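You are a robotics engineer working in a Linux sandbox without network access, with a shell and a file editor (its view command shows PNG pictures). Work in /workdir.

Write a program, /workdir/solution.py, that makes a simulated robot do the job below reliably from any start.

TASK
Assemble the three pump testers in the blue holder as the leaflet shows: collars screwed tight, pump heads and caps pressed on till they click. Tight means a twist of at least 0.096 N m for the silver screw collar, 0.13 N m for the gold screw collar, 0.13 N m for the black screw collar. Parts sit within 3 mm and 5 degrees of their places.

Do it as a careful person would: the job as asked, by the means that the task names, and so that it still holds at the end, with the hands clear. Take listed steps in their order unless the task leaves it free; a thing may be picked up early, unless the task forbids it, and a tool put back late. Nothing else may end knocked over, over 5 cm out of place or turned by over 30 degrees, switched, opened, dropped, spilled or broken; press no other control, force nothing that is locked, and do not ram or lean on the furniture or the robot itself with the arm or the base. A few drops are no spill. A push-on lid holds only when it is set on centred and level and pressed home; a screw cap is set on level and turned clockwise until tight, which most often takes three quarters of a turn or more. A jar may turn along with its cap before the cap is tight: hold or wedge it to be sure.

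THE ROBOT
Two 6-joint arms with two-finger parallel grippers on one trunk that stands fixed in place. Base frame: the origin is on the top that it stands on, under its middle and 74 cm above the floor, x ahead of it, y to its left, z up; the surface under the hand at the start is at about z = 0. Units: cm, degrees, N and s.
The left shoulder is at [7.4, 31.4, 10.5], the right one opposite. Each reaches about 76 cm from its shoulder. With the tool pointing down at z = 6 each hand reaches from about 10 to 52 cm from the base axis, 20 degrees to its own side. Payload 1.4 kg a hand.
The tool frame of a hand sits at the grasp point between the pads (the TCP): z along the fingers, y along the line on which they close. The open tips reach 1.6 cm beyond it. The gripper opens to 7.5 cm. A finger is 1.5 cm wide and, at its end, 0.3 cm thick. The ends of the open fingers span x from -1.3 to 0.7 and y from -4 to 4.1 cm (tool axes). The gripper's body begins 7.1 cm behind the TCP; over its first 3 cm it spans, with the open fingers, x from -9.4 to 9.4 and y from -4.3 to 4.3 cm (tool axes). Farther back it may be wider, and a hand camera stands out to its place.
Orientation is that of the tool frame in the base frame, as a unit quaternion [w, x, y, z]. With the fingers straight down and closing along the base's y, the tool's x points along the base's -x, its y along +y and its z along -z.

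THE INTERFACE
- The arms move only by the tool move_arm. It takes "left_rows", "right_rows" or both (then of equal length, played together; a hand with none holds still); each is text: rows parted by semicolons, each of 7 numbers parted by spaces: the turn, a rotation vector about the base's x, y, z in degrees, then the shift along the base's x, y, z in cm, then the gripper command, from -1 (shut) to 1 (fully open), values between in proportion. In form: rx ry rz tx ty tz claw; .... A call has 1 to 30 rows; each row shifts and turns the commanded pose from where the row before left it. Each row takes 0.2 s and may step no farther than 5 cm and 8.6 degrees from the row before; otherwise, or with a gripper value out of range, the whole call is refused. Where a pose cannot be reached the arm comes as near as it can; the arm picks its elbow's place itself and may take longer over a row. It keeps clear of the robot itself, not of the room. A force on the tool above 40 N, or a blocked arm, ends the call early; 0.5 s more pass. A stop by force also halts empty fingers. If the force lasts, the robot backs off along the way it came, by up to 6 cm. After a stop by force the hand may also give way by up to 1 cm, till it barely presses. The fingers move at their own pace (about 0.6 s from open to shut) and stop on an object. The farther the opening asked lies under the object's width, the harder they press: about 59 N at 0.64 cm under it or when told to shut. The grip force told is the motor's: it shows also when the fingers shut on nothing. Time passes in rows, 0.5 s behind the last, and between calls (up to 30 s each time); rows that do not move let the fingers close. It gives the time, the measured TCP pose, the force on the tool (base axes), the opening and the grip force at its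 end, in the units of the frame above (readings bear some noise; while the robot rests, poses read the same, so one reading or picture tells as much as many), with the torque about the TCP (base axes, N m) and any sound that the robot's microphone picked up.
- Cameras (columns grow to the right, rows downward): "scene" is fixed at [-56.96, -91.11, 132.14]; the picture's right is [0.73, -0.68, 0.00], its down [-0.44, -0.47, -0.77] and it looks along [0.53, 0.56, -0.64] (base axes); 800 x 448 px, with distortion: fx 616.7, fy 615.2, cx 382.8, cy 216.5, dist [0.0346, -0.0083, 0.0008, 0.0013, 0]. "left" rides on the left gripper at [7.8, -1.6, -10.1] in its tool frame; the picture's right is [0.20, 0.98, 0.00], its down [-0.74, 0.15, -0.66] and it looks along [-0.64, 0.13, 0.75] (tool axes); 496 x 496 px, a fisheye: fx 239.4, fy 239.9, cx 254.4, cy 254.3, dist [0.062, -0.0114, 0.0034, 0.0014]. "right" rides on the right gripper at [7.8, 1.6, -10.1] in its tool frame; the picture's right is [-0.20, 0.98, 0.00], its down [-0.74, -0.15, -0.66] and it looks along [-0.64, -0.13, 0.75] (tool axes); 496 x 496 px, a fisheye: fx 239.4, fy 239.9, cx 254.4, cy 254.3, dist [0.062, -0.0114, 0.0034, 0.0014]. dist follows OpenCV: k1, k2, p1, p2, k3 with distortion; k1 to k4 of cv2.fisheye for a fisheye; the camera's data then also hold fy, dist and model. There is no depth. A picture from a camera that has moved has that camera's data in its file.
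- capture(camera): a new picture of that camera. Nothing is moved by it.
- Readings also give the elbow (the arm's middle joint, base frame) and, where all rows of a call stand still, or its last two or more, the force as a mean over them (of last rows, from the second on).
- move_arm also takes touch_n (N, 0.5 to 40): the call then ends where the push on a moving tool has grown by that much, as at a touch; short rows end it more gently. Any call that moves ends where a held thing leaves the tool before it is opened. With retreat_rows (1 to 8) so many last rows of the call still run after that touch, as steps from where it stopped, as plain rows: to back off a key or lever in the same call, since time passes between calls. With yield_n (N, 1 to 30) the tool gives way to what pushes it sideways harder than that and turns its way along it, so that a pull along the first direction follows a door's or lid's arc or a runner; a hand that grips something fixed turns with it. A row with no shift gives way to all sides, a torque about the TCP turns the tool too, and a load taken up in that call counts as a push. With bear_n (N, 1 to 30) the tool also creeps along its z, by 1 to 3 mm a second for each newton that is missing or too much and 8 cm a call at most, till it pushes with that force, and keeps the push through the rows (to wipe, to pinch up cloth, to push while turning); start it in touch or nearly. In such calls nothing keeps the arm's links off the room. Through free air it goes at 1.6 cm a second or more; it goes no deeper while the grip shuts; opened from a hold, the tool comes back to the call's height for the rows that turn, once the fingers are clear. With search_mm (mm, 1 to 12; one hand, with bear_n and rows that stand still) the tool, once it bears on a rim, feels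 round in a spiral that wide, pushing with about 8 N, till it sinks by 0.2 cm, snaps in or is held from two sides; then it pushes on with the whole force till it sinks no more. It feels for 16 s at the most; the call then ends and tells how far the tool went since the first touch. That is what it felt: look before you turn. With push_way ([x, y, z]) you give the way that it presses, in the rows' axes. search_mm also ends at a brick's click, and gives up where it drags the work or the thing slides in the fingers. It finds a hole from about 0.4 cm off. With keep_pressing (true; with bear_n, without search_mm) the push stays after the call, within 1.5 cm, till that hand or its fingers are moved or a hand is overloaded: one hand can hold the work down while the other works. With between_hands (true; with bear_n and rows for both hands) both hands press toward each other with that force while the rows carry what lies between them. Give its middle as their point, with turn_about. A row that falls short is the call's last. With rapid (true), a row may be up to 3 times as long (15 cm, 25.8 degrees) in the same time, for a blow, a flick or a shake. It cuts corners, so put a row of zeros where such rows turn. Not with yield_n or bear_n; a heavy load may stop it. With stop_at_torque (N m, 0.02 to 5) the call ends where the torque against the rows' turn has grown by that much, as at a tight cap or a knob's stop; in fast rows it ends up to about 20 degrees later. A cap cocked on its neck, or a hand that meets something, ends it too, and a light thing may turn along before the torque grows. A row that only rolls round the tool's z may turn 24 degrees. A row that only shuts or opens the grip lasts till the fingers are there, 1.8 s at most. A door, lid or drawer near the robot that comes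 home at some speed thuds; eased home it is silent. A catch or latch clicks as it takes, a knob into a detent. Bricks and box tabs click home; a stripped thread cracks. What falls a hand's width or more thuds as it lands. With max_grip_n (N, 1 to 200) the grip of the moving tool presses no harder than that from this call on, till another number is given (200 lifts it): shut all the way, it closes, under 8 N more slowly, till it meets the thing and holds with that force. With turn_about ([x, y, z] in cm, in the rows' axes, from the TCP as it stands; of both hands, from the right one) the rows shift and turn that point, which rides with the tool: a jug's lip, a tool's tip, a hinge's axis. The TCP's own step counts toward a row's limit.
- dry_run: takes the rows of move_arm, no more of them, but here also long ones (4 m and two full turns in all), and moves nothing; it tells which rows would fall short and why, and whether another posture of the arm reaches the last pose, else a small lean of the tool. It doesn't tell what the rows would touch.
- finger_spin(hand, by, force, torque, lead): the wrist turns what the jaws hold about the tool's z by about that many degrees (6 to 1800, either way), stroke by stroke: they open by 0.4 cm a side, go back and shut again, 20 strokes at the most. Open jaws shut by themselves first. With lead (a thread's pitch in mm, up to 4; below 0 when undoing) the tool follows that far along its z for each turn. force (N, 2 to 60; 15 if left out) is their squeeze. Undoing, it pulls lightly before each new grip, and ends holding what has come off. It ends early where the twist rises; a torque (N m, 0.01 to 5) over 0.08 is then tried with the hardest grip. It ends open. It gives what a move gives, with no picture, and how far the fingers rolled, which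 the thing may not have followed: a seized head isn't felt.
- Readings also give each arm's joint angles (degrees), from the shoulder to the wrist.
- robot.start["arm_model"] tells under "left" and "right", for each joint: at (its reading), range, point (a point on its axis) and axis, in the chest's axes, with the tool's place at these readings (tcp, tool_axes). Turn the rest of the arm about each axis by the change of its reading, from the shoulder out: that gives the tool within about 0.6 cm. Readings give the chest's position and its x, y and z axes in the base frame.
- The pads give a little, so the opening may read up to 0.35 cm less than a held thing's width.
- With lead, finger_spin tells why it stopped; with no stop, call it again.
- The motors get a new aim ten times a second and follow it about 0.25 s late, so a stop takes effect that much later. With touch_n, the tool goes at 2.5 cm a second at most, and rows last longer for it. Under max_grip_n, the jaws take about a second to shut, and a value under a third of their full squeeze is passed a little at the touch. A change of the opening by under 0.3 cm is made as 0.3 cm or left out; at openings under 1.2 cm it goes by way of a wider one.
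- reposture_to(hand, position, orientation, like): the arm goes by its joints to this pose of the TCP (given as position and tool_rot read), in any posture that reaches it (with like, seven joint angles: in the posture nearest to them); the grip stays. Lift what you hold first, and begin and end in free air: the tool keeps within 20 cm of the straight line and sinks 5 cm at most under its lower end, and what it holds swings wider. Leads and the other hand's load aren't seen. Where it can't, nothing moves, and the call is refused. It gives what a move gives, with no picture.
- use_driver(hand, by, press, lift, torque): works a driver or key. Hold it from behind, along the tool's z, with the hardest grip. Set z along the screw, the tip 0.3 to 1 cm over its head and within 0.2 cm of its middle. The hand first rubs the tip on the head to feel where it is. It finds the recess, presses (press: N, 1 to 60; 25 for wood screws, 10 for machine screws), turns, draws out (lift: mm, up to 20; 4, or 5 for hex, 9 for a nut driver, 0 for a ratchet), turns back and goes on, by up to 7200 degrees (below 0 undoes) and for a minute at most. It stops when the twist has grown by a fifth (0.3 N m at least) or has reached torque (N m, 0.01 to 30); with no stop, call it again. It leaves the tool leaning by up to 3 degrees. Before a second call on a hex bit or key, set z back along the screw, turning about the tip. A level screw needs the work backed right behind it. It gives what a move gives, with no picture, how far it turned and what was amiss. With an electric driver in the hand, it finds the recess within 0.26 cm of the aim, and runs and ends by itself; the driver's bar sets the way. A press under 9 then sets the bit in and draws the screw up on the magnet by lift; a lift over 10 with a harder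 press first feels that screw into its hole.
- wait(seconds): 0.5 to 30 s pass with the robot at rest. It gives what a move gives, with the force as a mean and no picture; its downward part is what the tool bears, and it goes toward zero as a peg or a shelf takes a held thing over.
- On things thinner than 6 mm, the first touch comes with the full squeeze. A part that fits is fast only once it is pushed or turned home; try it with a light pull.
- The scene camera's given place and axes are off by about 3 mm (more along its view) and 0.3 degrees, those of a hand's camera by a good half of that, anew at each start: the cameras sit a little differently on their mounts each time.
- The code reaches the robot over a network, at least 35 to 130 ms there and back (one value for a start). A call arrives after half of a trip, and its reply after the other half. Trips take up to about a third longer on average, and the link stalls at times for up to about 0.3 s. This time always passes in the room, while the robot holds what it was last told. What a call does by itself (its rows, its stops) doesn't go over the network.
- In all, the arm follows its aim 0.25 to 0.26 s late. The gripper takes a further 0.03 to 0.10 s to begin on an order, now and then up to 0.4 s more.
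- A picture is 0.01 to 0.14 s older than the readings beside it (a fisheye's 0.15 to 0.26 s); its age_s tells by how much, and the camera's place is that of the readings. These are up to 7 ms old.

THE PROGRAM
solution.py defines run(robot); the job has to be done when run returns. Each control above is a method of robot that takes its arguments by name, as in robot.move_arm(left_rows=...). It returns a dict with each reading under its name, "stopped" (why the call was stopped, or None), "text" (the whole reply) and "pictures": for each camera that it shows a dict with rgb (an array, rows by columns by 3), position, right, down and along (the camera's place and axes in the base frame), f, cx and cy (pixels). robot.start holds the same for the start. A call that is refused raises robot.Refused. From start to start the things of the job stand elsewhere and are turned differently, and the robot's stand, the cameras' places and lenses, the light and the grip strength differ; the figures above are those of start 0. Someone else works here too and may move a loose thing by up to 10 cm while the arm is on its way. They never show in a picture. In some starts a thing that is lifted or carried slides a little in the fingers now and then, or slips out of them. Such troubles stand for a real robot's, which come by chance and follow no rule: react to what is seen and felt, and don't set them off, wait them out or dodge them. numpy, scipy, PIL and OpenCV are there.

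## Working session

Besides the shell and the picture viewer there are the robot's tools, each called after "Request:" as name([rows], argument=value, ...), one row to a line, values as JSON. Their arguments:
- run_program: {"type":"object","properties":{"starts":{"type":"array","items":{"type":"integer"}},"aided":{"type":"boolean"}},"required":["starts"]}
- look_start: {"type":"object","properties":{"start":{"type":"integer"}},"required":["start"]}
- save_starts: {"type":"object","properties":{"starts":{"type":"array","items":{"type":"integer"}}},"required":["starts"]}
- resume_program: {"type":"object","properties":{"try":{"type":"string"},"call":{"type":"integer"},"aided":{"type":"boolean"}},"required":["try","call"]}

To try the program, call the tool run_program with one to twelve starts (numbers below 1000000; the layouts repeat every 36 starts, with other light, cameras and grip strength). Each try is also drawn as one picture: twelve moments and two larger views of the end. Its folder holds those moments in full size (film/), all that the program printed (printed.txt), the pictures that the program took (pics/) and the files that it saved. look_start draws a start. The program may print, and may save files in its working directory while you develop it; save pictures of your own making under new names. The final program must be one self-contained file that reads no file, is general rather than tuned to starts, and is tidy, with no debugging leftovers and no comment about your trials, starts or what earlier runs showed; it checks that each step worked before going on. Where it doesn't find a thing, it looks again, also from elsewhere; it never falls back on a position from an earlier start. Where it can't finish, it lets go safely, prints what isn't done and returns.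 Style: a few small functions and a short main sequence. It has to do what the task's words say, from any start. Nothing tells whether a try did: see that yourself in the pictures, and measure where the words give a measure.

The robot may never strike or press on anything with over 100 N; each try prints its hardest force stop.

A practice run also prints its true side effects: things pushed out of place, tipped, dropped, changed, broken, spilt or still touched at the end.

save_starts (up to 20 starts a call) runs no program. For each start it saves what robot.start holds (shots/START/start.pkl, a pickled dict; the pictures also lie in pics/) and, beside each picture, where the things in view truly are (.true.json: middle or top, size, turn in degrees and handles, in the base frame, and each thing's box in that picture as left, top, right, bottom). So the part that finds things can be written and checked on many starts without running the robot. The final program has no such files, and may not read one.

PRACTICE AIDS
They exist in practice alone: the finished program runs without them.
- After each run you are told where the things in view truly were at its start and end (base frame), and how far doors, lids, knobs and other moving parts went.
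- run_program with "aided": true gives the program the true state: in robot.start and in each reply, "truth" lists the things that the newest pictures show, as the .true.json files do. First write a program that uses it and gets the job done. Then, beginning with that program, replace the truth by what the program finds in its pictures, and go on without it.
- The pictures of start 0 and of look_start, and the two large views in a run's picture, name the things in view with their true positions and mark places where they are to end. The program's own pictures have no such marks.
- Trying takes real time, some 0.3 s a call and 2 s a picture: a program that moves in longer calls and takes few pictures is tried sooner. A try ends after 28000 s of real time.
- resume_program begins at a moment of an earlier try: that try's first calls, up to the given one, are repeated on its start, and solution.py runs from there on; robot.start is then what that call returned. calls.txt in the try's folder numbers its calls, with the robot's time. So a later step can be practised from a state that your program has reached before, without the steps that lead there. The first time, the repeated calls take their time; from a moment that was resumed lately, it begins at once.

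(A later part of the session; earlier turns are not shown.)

```bash
cd /workdir && cat src/h_main.py src/f_plan.py
```

```text
# ---------------------------------------------------------------- the job

def explore(cell):
    """Calibrates both arms on the holder, then finds the leaflet and the parts."""
    find_holder(cell)
    for arm in cell.arms:
        calibrate_arm(cell, arm)
        survey(cell, arm, table_points(cell, arm), cell.views)
    for view in cell.views:
        edges = fit_holder(cell, view, np.repeat([0.5 * DEG, 0.3], 3))[1]
        view.edges = edges if len(edges) > 100 else []
    calibrate(cell, matching_rays(cell.views))
    find_fixtures(cell)
    for part in cell.parts:
        if part.kind == "pump":
            part.go(part.racked(cell))
    find_parts(cell, [part for part in cell.parts if part.p is None], cell.views)
    cell.unknown_height = 0


def fell_home(cell, part):
    """Whether a part that slipped out over its seat, or over the rack, has dropped in there."""
    seat = part.seated(cell)
    for home in [seat] + [part.racked(cell)] * (part.kind == "pump"):
        if part.fell and norm((part.missed[0] - home.p)[:2]) < 2 and part.missed[0][2] > home.middle[2]:
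            part.go(home)
            if shows(cell, part, tries=2):
                part.engaged = home is seat
                return True
            part.p = None
    return False


def search(cell, part):
    """Looks for a lost part, first round where it was and then all over the table."""
    cell.unknown_height = part.tester.height + 0.4 if part.kind == "bottle" else 4
    views = []
    for radius, enough in (13, 0.36), (25, 0.36), (200, 0.36), (200, 0.27):
        for arm in sorted(cell.arms, key=lambda arm: arm.is_parked):
            points = table_points(cell, arm)
            if part.missed:
                points = points[norm((points - part.missed[0])[:, :2]) < radius]
            if len(points) > 8:
                survey(cell, arm, points, views)
        find_parts(cell, [part], views, part.fell or radius > 13, enough)
        if part.p is not None:
            height, cell.unknown_height = cell.unknown_height, 0
            if hold_scores(cell, part).max() > 0:
                return
            part.p, cell.unknown_height = None, height
    raise Hopeless(f"the {part} is not to be found")


def back_off(cell):
    """After a trouble: lifts the working hand clear, and puts down what it holds."""
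    for arm in cell.arms:
        if arm.is_parked:
            continue
        if not arm.part and arm.opening == 0:
            release(arm, 4.5)
        else:
            arm.lift(arm.part.seated(cell).rise + 0.5 if arm.part else 4.5)
        if part := arm.part:
            has_slid(cell, arm)
            spots = [part.racked(cell)] if part.kind == "pump" else free_spots(cell, part)
            set_down(cell, arm, max(spots, key=lambda spot: placing(cell, arm, spot)[0]))


def next_move(cell, parts):
    """Makes one carry toward getting the parts of a step seated."""
    for part in cell.parts:
        if part.p is None and not fell_home(cell, part):
            search(cell, part)
        if part.engaged and not part.done:
            part.go(part.seated(cell).moved(sideways(REST[part.kind] / 2 * UP)))
    early = hemmed_in(cell) if not any(part.done for part in cell.parts) else None
    part, move = early or choose(cell, parts)
    pick(cell, part, move)
    if move.goal.on_table:
        set_down(cell, move.arm, move.goal)
    else:
        seat(cell, move.arm, part)


def assemble(cell):
    """Works through the leaflet's steps, and tries again where something goes wrong."""
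    troubled = False
    for _ in range(45):
        if not (left := [part for part in cell.parts if not part.done]):
            return
        try:
            if troubled:
                back_off(cell)
            troubled = False
            next_move(cell, [part for part in left if part.kind == left[0].kind])
        except Trouble as trouble:
            print(f"Trying again: {trouble}.")
            troubled = True
    raise Hopeless("too many tries")


def wind_up(cell):
    """Puts down what is still held, and parks both arms."""
    for _ in range(3):
        try:
            back_off(cell)
            for arm in cell.arms:
                cell.park(arm)
            return
        except Trouble as trouble:
            print(f"While clearing the hands: {trouble}.")


def run(robot):
    cell = Cell(robot)
    cell.parts = [Part(kind, tester) for kind in KINDS for tester in TESTERS]
    try:
        explore(cell)
        assemble(cell)
    except (Trouble, Hopeless) as trouble:
        print(f"Stopping: {trouble}.")
    wind_up(cell)
    left = [str(part) for part in cell.parts if not part.done]
    print("Not done: " + ", ".join(left) if left else "All three testers are assembled.")


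# ---------------------------------------------------------------- planning grasps

SPINS = np.arange(0, 360, 7.5) * DEG
PITCHES = np.arange(-125, 126, 5) * DEG
BEST_PITCH = {"bottle": 15, "pump": 30, "collar": 15, "head": 15, "cap": 55}
PRESSED = ("head", "cap")
PLAY = 1.2  # how much wider than a part the fingers open


@dataclass
class Move:
    """One carry: the arm, its hold on the part where it lies, and the part's next place."""
    arm: Arm
    grasp: Grasp
    pitch: float
    spin: float
    goal: Part
    score: float
    index: tuple  # of the hold among the scores


def tool_pose(part, grasp, spin, pitch):
    """The tool's pose when it holds a part."""
    R = part.R @ attitude(spin, pitch, grasp.roll) @ turn(2, grasp.twist)
    return part.p + part.R[:, 2] * grasp.height - R @ (GRIP + grasp.short * UP), R


def hold_room(cell, arm, part, p, R, width, rise, more=()):
    """How safe tool poses on a part are (0 to 1), from its place up to a height above it."""
    rises = 0, rise / 2, rise
    stack = [other for other in cell.parts if other.tester is part.tester and (
        other.kind == part.kind or other.p is not None and norm((other.p - part.p)[:2]) < 1)]
    hand, solids = hand_balls(arm.side, width + PLAY), cell.solids(arm, stack) + list(more)
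    hand = hand[hand[:, 3] > 0.46] if part.kind == "pump" else hand
    slack = np.min([arm.slack(inverse(arm.shoulder, p + UP * z, R)) for z in (-0.5, *rises)], 0)
    score = np.minimum(0.3 + slack / (9 * DEG), 1) * (slack > 0)
    for z in rises:
        if (left := score > 0).any():
            q = inverse(arm.shoulder, p[left] + UP * z, R[left])
            allowed = 0.25 + 0.75 * allowed_room(arm.side, arm.to_motors(q), width + PLAY)
            score[left] = np.minimum(score[left], (np.minimum(clearance(arm.shoulder, q, hand, solids), allowed) + cell.leeway) / 1.65)
    if part.kind in PRESSED and not part.on_table and (left := score > 0).any():
        strength = np.minimum(arm.strength(inverse(arm.shoulder, p[left], R[left]), width) / 36, 1)
        score[left] *= 0.05 + 0.95 * strength ** 3 if part.engaged else 0.7 + 0.3 * strength
    return np.maximum(score, 0)


def novelty(cell, arm, part, p, R):
    """A factor that counts against tool poses like those in which the part has given trouble."""
    factor = np.ones(len(p))
    for name, other, p0, R0 in cell.tried:
        if name == str(part) and other is arm:
            factor *= 1 - 0.4 * np.exp(-(norm(log(R @ R0.T)) / (20 * DEG)) ** 2) * (norm(p - p0) < 3)
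    return factor


def hold_scores(cell, part, more=()):
    """How good each hold (arm, grasp, spin, pitch) on a part is, for taking it from its place or setting it there."""
    spin, pitch = grid(SPINS, PITCHES).T
    best = (15 if part.engaged else BEST_PITCH[part.kind]) * DEG
    scores = np.zeros((2, len(part.grasps()), len(spin)))
    for (a, arm), (g, grasp) in product(enumerate(cell.arms), enumerate(part.grasps())):
        p, R = tool_pose(part, grasp, spin, pitch)
        fits = (np.abs(R[:, 2, 1]) < 0.3) & (R[:, 2, 2] < 0.05) & (part.on_table or g == 0)
        fits &= np.cos(4 * spin) > 0.999 if (part.kind, g) == ("bottle", 0) else True
        fits &= np.abs(np.sin(pitch)) > 0.999 if grasp.twist else True
        fits &= abs(part.R[2, 2]) > 0.5 or not grasp.roll
        fits &= np.abs(pitch - 20 * DEG) < 16 * DEG if part.kind == "collar" and not part.on_table else True
        if part.on_table:
            liking = (0.7 - 0.3 * R[:, 2, 2]) * (1 - np.abs(R[:, 2, 1])) * (1 - 0.15 * min(g, 1) - 0.1 * grasp.twist)
        else:
            liking = np.maximum(1 - 0.7 * np.abs(pitch - best), 0.6 - 0.4 * np.abs(pitch + best))
        if fits.any():
            room = hold_room(cell, arm, part, p[fits], R[fits], grasp.width, part.rise, more)
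            scores[a, g, fits] = room * np.maximum(liking[fits], 0) * novelty(cell, arm, part, p[fits], R[fits])
    return scores.reshape(2, -1, len(SPINS), len(PITCHES))


def best_move(cell, here, there, goal):
    """The move with the best hold that suits two places. A standing round part may arrive spun any way."""
    apart = np.subtract.outer(SPINS, SPINS)[..., None]
    alike = np.cos(2 * apart) > 0.999 if goal.kind == "bottle" else np.ones(apart.shape)
    here, there = here[:, :, :, None], there[:, :, None]
    both = (0.8 * np.minimum(here, there) + 0.2 * here * there) * alike
    arm, grasp, spin, _, pitch = np.unravel_index(both.argmax(), both.shape)
    return Move(cell.arms[arm], goal.grasps()[grasp], PITCHES[pitch], SPINS[spin], goal, both.max(), (arm, grasp, spin, pitch))


def leave(cell, part, move):
    """How good a hold can be at best, for the room that the controller leaves it. Near the robot's body a dry run tells."""
    arm, opening = move.arm, move.grasp.width + PLAY
    p, R = tool_pose(part, move.grasp, move.spin, move.pitch)
    shifts = np.vstack([vec(1, 0.5, 0)[:, None] * part.rise * UP] + [r * turn(2, np.arange(4) * np.pi / 2)[..., 0] for r in (0.25, 0.6)])
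    q = arm.to_motors(inverse(arm.shoulder, p + shifts, R))
    q = np.clip(np.where(np.isnan(q), q[2], q), LOWEST, HIGHEST)
    if allowed_room(arm.side, q, opening).min() > 1.5 and abs(q[2, 0]) < 75 * DEG:
        return 1.0
    cell.park(cell.arms[arm is cell.arms[0]])
    outside = np.clip(q[0] * vec(0.8, 1, 1, 1, 1, 1) - vec(0, 0.15, 0.3, 0, 0, 0), LOWEST, HIGHEST)
    barred = arm.barred(np.vstack([np.linspace(arm.aim, outside, 7)[1:], (outside + q[0]) / 2, q]), opening)
    return min([0 if k < 10 else 0.04 if k < 14 else 0.15 for k in barred if k > 6], default=1.0)


def feasible_move(cell, part, here, there, goal):
    """The best move whose hold the controller allows; those that it does not are marked down in the scores."""
    while (move := best_move(cell, here, there, goal)).score > 0:
        if here[move.index] <= (most := leave(cell, part, move)):
            break
        here[move.index] = most
    return move


def free_spots(cell, part, count=45):
    """Copies of a part that rest on the bare table, well away from all else."""
    spots = RANDOM.uniform((16, cell.holder[1] - 45, 1), (40, cell.holder[1] + 45, 1), (60 * count, 3))
    room = np.min([solid.distance(spots) for solid in cell.furniture() + cell.part_solids([part])], 0)
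    nearest = max([np.eye(3), turn(1, np.pi / 2), turn(1, np.pi)], key=lambda R: -abs(R[2, 2] - part.R[2, 2]))
    stances = [nearest, nearest, np.eye(3)] + [turn(1, np.pi / 2)] * int(part.R[2, 2] < -0.5 or part.kind == "cap")
    spots = spots[np.argsort(-np.minimum(room, 7.5), kind="stable")][:count]
    return [part.resting(spot, turn(2, RANDOM.uniform(0, 2 * np.pi)) @ stances[k % len(stances)])
            for k, spot in enumerate(spots)]


def direct_move(cell, part):
    seat, here = part.seated(cell), hold_scores(cell, part)
    return feasible_move(cell, part, here, here if part.engaged else hold_scores(cell, seat), seat)


def relay_move(cell, part, more=()):
    """The best move to a spot on the table from which the part is easier to seat."""
    seat, moves = part.seated(cell), []
    here, there = hold_scores(cell, part), hold_scores(cell, seat)
    for spot in free_spots(cell, part):
        at = hold_scores(cell, spot, more)
        moves.append(feasible_move(cell, part, here, at, spot))
        onward = best_move(cell, at, there, seat).score + 0.05 * at.max()
        moves[-1].score = 0.5 * min(moves[-1].score, onward) + 0.1 * moves[-1].score * onward
    return max(moves, key=lambda move: move.score)


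def making_room(cell, part):
    """The moves that take a loose neighbour out of the way to a part, each with that neighbour."""
    before, keep_free = hold_scores(cell, part).max(), [post(*part.middle[:2], 12, 5)]
    for other in cell.parts:
        if other is not part and other.p is not None and other.on_table and norm(other.middle - part.middle) < 22:
            p, other.p = other.p, None
            after = hold_scores(cell, part).max()
            other.p = p
            if after > 1.5 * before + 0.1:
                move = relay_move(cell, other, keep_free)
                move.score = min(move.score, 0.5 * after)
                yield other, move


def choose(cell, parts):
    """The part that is best taken next to get on with the parts of one step, and its move."""
    options = [(part, direct_move(cell, part)) for part in parts]
    if max(move.score for _, move in options) < 0.42:
        options += [(part, relay_move(cell, part)) for part in parts if part.kind != "pump" and not part.engaged]
    if max(move.score for _, move in options) < 0.12:
        options += [option for part in parts for option in making_room(cell, part)]
    part, move = max(options, key=lambda option: option[1].score)
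    if move.score < 0.02 and cell.leeway < 0.8:
        cell.leeway += 0.2
        return choose(cell, parts)
    if move.score <= 0:
        cell.leeway = LEEWAY
        if part.on_table and not part.missed:
            raise part.lost("cannot be reached where it seems to be")
        raise Hopeless(f"there is no way to take hold of the {part}")
    return part, move


def hemmed_in(cell):
    """A small part that is better moved out of its corner before the testers stand in the way, and that move."""
    testers = [solid for part in cell.parts for solid in part.seated(cell).solids()]
    for part in cell.parts:
        if part.kind != "bottle" and part.p is not None and part.on_table:
            later = hold_scores(cell, part, testers).max()
            if later < 0.4 and hold_scores(cell, part).max() > later + 0.12:
                return part, relay_move(cell, part, testers)
    return None


def placing(cell, arm, goal):
    """The best way for the arm to bring the part that it holds to a goal: its score, and the goal spun to suit."""
    spun = goal.R @ turn(2, (0, np.pi) if goal.kind == "bottle" else SPINS)
    R = spun @ arm.held.R.T
    p = goal.p - R @ arm.held.p
    way = np.nan_to_num(norm(inverse(arm.shoulder, p, R) - arm.joints()))
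    scores = hold_room(cell, arm, goal, p, R, arm.width, goal.rise) * (1 - 0.04 * way) * (1 - np.abs(R[:, 2, 1]))
    scores *= novelty(cell, arm, goal, p, R)
    return scores.max(), Part(goal.kind, goal.tester, goal.p, spun[scores.argmax()])
```

```bash
cd /workdir && cat src/a_base.py
```

```text
"""Assemble the three pump testers in the blue holder, step by step as the leaflet shows.

Both arms first calibrate themselves by looking at the holder. The loose parts are found with
the hand cameras, looked at again just before each grasp, and checked after each step.
Units: cm, radians, N. Joint angles follow the right arm's sign convention for both arms.
"""
import re
from dataclasses import dataclass, field
from itertools import combinations, islice, product

import cv2
import numpy as np
from scipy.ndimage import maximum_filter
from scipy.optimize import linear_sum_assignment
from scipy.sparse.csgraph import dijkstra
from scipy.spatial.transform import Rotation

DEG = np.pi / 180
UP = np.array([0.0, 0.0, 1.0])
RANDOM = np.random.default_rng(0)


class Trouble(Exception):
    """A step did not work out."""


class Hopeless(Exception):
    """There is no use in trying again."""


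# ---------------------------------------------------------------- geometry

def turn(axis, angle):
    """Rotation matrices about the coordinate axis 0, 1 or 2."""
    angle = np.asarray(angle, float)
    i, j = (axis + 1) % 3, (axis + 2) % 3
    R = np.zeros(angle.shape + (3, 3))
    R[..., axis, axis] = 1
    R[..., i, i] = R[..., j, j] = np.cos(angle)
    R[..., j, i], R[..., i, j] = np.sin(angle), -np.sin(angle)
    return R


def exp(vector):
    return Rotation.from_rotvec(vector).as_matrix()


def log(R):
    return Rotation.from_matrix(R).as_rotvec()


def norm(v):
    return np.linalg.norm(v, axis=-1)


def unit(v):
    return v / np.maximum(norm(v), 1e-12)[..., None]


def vec(*values):
    return np.array(values, float)


def sideways(shift):
    """A shift as a motion (shift, turn)."""
    return np.r_[shift, 0, 0, 0]


def grid(*axes):
    return np.array(list(product(*axes)), float)


def solve(residual, x, sigma, centre=None, robust=None, rounds=4):
    """Gauss-Newton with a Gaussian prior and Cauchy weights; gives x and its information."""
    centre = x if centre is None else centre
    for _ in range(rounds):
        r = residual(x)
        J = np.array([(residual(x + step) - r) * 1e3 for step in np.diag(sigma) * 1e-3]).T
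        weight = 1 / (1 + (r / robust) ** 2) if robust else np.ones(len(r))
        H = (J.T * weight) @ J + np.eye(len(x))
        x = x - sigma * np.linalg.solve(H, J.T @ (weight * r) + (x - centre) / sigma)
    return x, H / np.outer(sigma, sigma)


# ---------------------------------------------------------------- kinematics

SIDE = {"left": 1, "right": -1}
DOWN = np.diag([-1.0, 1.0, -1.0])
LOWEST = vec(-140, -80, 12, -85, 22, -118) * DEG
HIGHEST = vec(140, 110, 168, 88, 158, 118) * DEG
UPPER_ARM, FOREARM, WRIST, TOOL = 26.4, vec(24.5, 0, 6), 7.4, vec(4.4, 0, 16.626)


def links(shoulder, q):
    """Origins and axes of the six links; the last are those of the tool."""
    q1, q2, q3, q4, q5, q6 = np.moveaxis(q, -1, 0)
    R1 = turn(2, q1)
    R2, R3, R4 = (R1 @ turn(1, a) for a in (q2, q2 + q3 - np.pi / 2, q2 + q3 + q4 - np.pi))
    R5 = R4 @ turn(0, np.pi / 2 - q5)
    R6 = R5 @ DOWN @ turn(2, q6)
    steps = [np.broadcast_to(shoulder, R1.shape[:-1]), R1 @ vec(2, 0, 0),
             R2 @ UP * UPPER_ARM, R3 @ FOREARM, -R4 @ UP * WRIST, R6 @ TOOL]
    return np.cumsum(steps, axis=0), [R1, R2, R3, R4, R5, R6]


def forward(shoulder, q):
    P, R = links(shoulder, q)
    return P[5], R[5]


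def inverse(shoulder, p, R):
    """Joint angles for tool poses; NaN where the arm is too short."""
    w = p - R @ TOOL - shoulder
    q1 = np.arctan2(w[..., 1], w[..., 0])
    local = turn(2, -q1) @ R
    pitch = np.arctan2(-local[..., 0, 2], -local[..., 2, 2])
    q5 = np.arccos(np.clip(local[..., 1, 2], -1, 1))
    rest = DOWN @ turn(0, q5 - np.pi / 2) @ turn(1, -pitch) @ local
    out = np.hypot(w[..., 0], w[..., 1]) - 2 + WRIST * np.sin(pitch)
    up = w[..., 2] + WRIST * np.cos(pitch)
    a, b = UPPER_ARM, norm(FOREARM)
    with np.errstate(invalid="ignore"):
        bend = np.arccos((out ** 2 + up ** 2 - a * a - b * b) / (2 * a * b))
    q2 = np.arctan2(out, up) - np.arctan2(b * np.sin(bend), a + b * np.cos(bend))
    q3 = bend + np.arctan2(FOREARM[2], FOREARM[0])
    q6 = np.arctan2(rest[..., 1, 0], rest[..., 0, 0])
    return np.stack([q1, q2, q3, pitch + np.pi - q2 - q3, q5, q6], -1)


def jacobian(q, point=np.zeros(3)):
    """How a point of the tool shifts, and how the tool turns, with each joint."""
    P, R = links(np.zeros(3), q)
    axes = np.array([R[0][..., 2], *[R[1][..., 1]] * 3, -R[3][..., 0], R[5][..., 2]])
    shifts = np.cross(axes, P[5] + R[5] @ point - P[[0, 1, 2, 3, 4, 4]])
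    return np.moveaxis(np.concatenate([shifts, axes], -1), 0, -1)


def gravity(q):
    """Rough torques of the arm's weight on its four middle joints (N m)."""
    P, R = links(np.zeros(3), q)
    masses = [(1.5, (P[1] + P[2]) / 2), (1.0, (P[2] + P[3]) / 2), (0.8, P[4] + R[3] @ vec(3, 0, 1)),
              (0.55, P[4] + R[5] @ vec(0.5, 0, 7))]
    axes = [R[0][..., 1]] * 3 + [-R[3][..., 0]]
    moments = [sum(0.098 * m * (at - P[j + 1]) for m, at in masses[j:]) for j in range(4)]
    return np.stack([(np.cross(UP, moment) * axis).sum(-1) for moment, axis in zip(moments, axes)], -1)


def attitude(yaw, tilt, roll=0.0):
    """Tool axes tilted from straight down toward `yaw`; the fingers close level but for the roll."""
    return turn(2, yaw) @ turn(0, roll) @ turn(1, -np.asarray(tilt)) @ DOWN


# ---------------------------------------------------------------- collision model

FINGER = np.array([(x, y, z, r) for z, y, r, xs in (
    (1.35, 0.15, 0.27, (-0.35, 0.4)), (0.5, 0.25, 0.45, (-0.9, 0.3)), (-0.6, 0.3, 0.5, (-1.7, -0.7, 0.3)),
    (-2, 0.6, 0.8, (-2.5, -1.3, 0)), (-3.7, 0.9, 1.15, (-3.6, -1.9, -0.2)),
    (-5.7, 1.2, 1.6, (-5.4, -3, -0.5)), (-6.9, 1.2, 1.4, (-8,))) for x in xs])
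PALM = np.array([(x, y, -8.4, 2.2) for x in (-7.4, -4.4, -1.2) for y in (-2.6, 0, 2.6)]
                + [(-4.4, 0, z, 3.2) for z in (-12, -15.5)])
BOOM = np.array([(1.5, -0.7, -12.6, 1.2), (5, -1.2, -12.5, 1.2), (8.4, -1.6, -10.8, 1.7), (10.3, -1.6, -12.3, 2.1)])
COLUMN = 4.4  # radius of an arm's foot
LIMBS = {1: [(0, 0, z, 4.6) for z in (9, 15, 21, 26.4)], 2: [(x, 0, 6, 4.2) for x in (4, 10, 16, 21)],
         3: [(0, 0, 0, 4.5), (3.5, 0, -2.5, 3.5), (4.5, 0, -7.4, 3.5), (7.3, 0, -7.4, 3.6)]}


def hand_balls(side, opening):
    finger = FINGER + vec(0, opening / 2, 0, 0)
    return np.vstack([BOOM * vec(1, side, 1, 1), finger, finger * vec(1, -1, 1, 1), PALM])


def arm_balls(shoulder, q, hand):
    """Centres (n, balls, 3) and radii of the balls that cover the limbs and then the hand."""
    P, R = links(shoulder, q)
    sets = [(k, np.array(balls)) for k, balls in LIMBS.items()] + [(5, hand)]
    centres = [P[k][:, None] + balls[:, :3] @ R[k].transpose(0, 2, 1) for k, balls in sets]
    return np.concatenate(centres, 1), np.concatenate([balls[:, 3] for _, balls in sets])


@dataclass
class Solid:
    """A box whose upright edges are rounded by `radius`; with no width it is a cylinder."""
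    centre: np.ndarray
    half: np.ndarray
    radius: float = 0.0
    R: np.ndarray = field(default_factory=lambda: np.eye(3))

    def distance(self, points):
        d = np.abs((points - self.centre) @ self.R) - self.half
        flat = np.hypot(np.maximum(d[..., 0], 0), np.maximum(d[..., 1], 0)) - self.radius
        return np.hypot(np.maximum(flat, 0), np.maximum(d[..., 2], 0))

    def moved(self, p, R):
        return Solid(p + R @ self.centre, self.half, self.radius, R @ self.R)


def box(low, high):
    return Solid(np.add(low, high) / 2, np.subtract(high, low) / 2)


def post(x, y, radius, top, foot=0.0):
    return Solid(vec(x, y, (foot + top) / 2), vec(0, 0, (top - foot) / 2), radius)


def clearance(shoulder, q, hand, solids):
    """How far the arm stays from the solids, the table and itself, at each posture."""
    centres, radii = arm_balls(shoulder, q, hand)
    limbs = sum(map(len, LIMBS.values()))
    free = ((centres[..., 2] - radii) * np.where(radii < 0.5, 5, 1.4)).min(1)
    column = post(*shoulder[:2], COLUMN, 14)
    free = np.minimum(free, (column.distance(centres[:, limbs:]) - radii[limbs:]).min(1))
    between = norm(centres[:, limbs + 2:, None][:, ::2] - centres[:, None, :8])
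    free = np.minimum(free, 1 + 2 * (between - radii[limbs + 2::2, None] - radii[:8]).min((1, 2)))
    low, high = centres.min((0, 1)) - 8, centres.max((0, 1)) + 8
    for solid in solids:
        if norm(solid.centre - np.clip(solid.centre, low, high)) < norm(solid.half) + solid.radius:
            free = np.minimum(free, (solid.distance(centres) - radii).min(1))
    return free


# The controller keeps a hand clear of both arms. Roughly, it sees the hand as these balls, and
# the arms as rows of (link, solid, skin); the last row counts for the other arm only.
GUARDED_FINGER = np.array([(-0.4, -1.7, 0.45, 1.7), (0.55, -0.45, 1.2, 0.85), (-2.5, 0.65, 0.05, 0.25),
                           (-3.6, 0.6, -1.15, 0.35), (-4.75, 0.05, -2.8, 0.95)])
GUARDED_PALM = np.array([(-7.75, 2.55, -6.55, 2.55), (-4.2, 2.1, -6.35, 2.75), (0.05, 3.35, -5.65, 1.45),
                         (-0.25, 1.85, -3.05, 1.9), (-0.7, 3.15, -7.85, 1.7), (-4.6, 0.3, -14.1, 3.3)])
GUARDED_BOOM = np.array([(8.8, -2.2, -9.55, 1.4), (11.05, -2.25, -13.85, 1.4), (8, -0.35, -10.7, 0.55)])
KEEP_OUT = ((0, Solid(vec(-0.1, 0, -8.15), vec(0.45, 7.35, 3.1), 3.4), 0), (1, Solid(vec(0.9, 0, -0.5), vec(0, 0, 0.2)), 5.25),
            (1, Solid(vec(2.6, 0, -0.1), vec(1.15, 0, 0.75), 1.5), 1.05), (2, Solid(vec(0.35, 0, 13.3), vec(0.5, 1.4, 13)), 1.9),
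            (2, Solid(vec(0.2, 0, 26.2), vec(0, 2.1, 0)), 3.6), (3, Solid(vec(11.8, 0, 6), vec(12, 1, 0)), 3.1))
PARKED = vec(55, -42, 120, 55, 90, 0) * DEG


def parked(side):
    return PARKED * vec(side, 1, 1, 1, 1, 1)


def allowed_room(side, motors, opening):
    """About how far a hand stays from where the controller stops it, at its own arm or at the other, parked one."""
    half = np.vstack([GUARDED_FINGER + vec(0, opening / 2, 0, 0), GUARDED_PALM])
    hand = np.vstack([half, half * vec(1, -1, 1, 1), GUARDED_BOOM * vec(1, side, 1, 1)])
    p, R = forward(np.zeros(3), motors)
    centres, room = p[:, None] + hand[:, :3] @ R.transpose(0, 2, 1), []
    for points, posture, rows in (centres, motors, KEEP_OUT[:-1]), (centres + vec(0, 60 * side, 0), parked(-side)[None], KEEP_OUT):
        P, R = links(np.zeros(3), posture)
        local = [points] + [(points - P[k][:, None]) @ R[k] for k in range(3)]
        room += [(solid.distance(local[link]) - hand[:, 3]).min(1) - skin for link, solid, skin in rows]
    return np.min(room, 0)


STAND = [post(0, 0, 5.3, 11), Solid(vec(-7.5, 0, 33), vec(0, 0, 25), 4, turn(1, -0.32)),
         box((2.4, 20, 0), (9.6, 40, 0.5)), box((2.4, -40, 0), (9.6, -20, 0.5))]


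# ---------------------------------------------------------------- cameras

class View:
    """A hand camera's picture with its fisheye lens and the pose (R, t) from which it was taken."""

    def __init__(self, picture):
        self.rgb = np.asarray(picture["rgb"], np.float32)
        self.R = np.array([picture[key] for key in ("right", "down", "along")]).T
        self.t = np.array(picture["position"], float)
        self.focal, self.middle = vec(picture["f"], picture["fy"]), vec(picture["cx"], picture["cy"])
        self.bend, self.field, self.wood = [*picture["dist"][3::-1], 1], None, None

    def lens(self, X):
        """Pixels of points in the camera's own frame."""
        r = np.hypot(X[..., 0], X[..., 1]) + 1e-9
        angle = np.arctan2(r, X[..., 2])
        return X[..., :2] * (angle * np.polyval(self.bend, angle * angle) / r)[..., None] * self.focal + self.middle

    def project(self, points):
        return self.lens((points - self.t) @ self.R)

    def rays(self, pixels):
        """Directions of pixels in the camera's own frame."""
        flat = (pixels - self.middle) / self.focal
        angle = bent = norm(flat)
        for _ in range(10):
            angle = bent / np.polyval(self.bend, angle * angle)
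        return np.concatenate([unit(flat) * np.sin(angle)[..., None], np.cos(angle)[..., None]], -1)


def sample(image, pixels):
    """Values of an image at pixels of any shape; zero outside."""
    flat = pixels.reshape(-1, 2).astype(np.float32)
    padded = np.resize(flat, (len(flat) // 1024 + 1, 1024, 2))
    values = cv2.remap(image, padded, None, cv2.INTER_LINEAR)
    return values.reshape(-1, *image.shape[2:])[:len(flat)].reshape(*pixels.shape[:-1], *image.shape[2:])


def blueness(rgb):
    return (rgb[..., 2] - rgb[..., 0]) / (rgb[..., 2] + rgb[..., 0] + 12)


def outline(corners, counts, inward=1):
    """Edge marks round a flat polygon: rows of (point, direction along, direction to the inside)."""
    corners = np.array(corners, float)
    normal = unit(np.cross(corners[1] - corners[0], corners[2] - corners[1]))
    marks = []
    for a, b, n in zip(corners, np.roll(corners, -1, 0), counts):
        along = unit(b - a)
        marks += [(a + (b - a) * (i + 1) / (n + 1), along, inward * np.cross(normal, along)) for i in range(n)]
    return np.array(marks)


def rectangle(x0, x1, y0, y1, z):
    return [(x0, y0, z), (x1, y0, z), (x1, y1, z), (x0, y1, z)]


def edge_normals(view, marks):
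    """Pixels of edge marks (in the camera's frame) and the image normals that point inside."""
    at = view.lens(marks[:, 0])
    along, inside = (view.lens(marks[:, 0] + 0.01 * marks[:, i]) - at for i in (1, 2))
    normal = unit(along[:, ::-1] * vec(-1, 1))
    return at, normal * np.where((normal * inside).sum(1) < 0, -1, 1)[:, None]


def profiles(image, at, normal, reach):
    """Image values along the normals, in quarter pixels from -reach - 2 to reach + 2."""
    steps = np.arange(-reach - 2, reach + 2.01, 0.25)
    line = at[:, None] + steps[:, None] * normal[:, None]
    return np.mean([sample(image, line + k * (normal[:, ::-1] * vec(-1, 1))[:, None]) for k in (-0.8, 0, 0.8)], 0)


def steepest(strength, reach):
    """Place (pixels along the normal) and height of the peak of each row of edge strengths."""
    k = np.clip(strength.argmax(1), 1, strength.shape[1] - 2)
    a, b, c = (strength[np.arange(len(k)), k + i] for i in (-1, 0, 1))
    offset = (k + np.clip(0.5 * (a - c) / (a - 2 * b + c - 1e-6), -1, 1)) / 4 - reach
    return offset, np.where(np.abs(offset) < reach - 0.3, b, 0)
```

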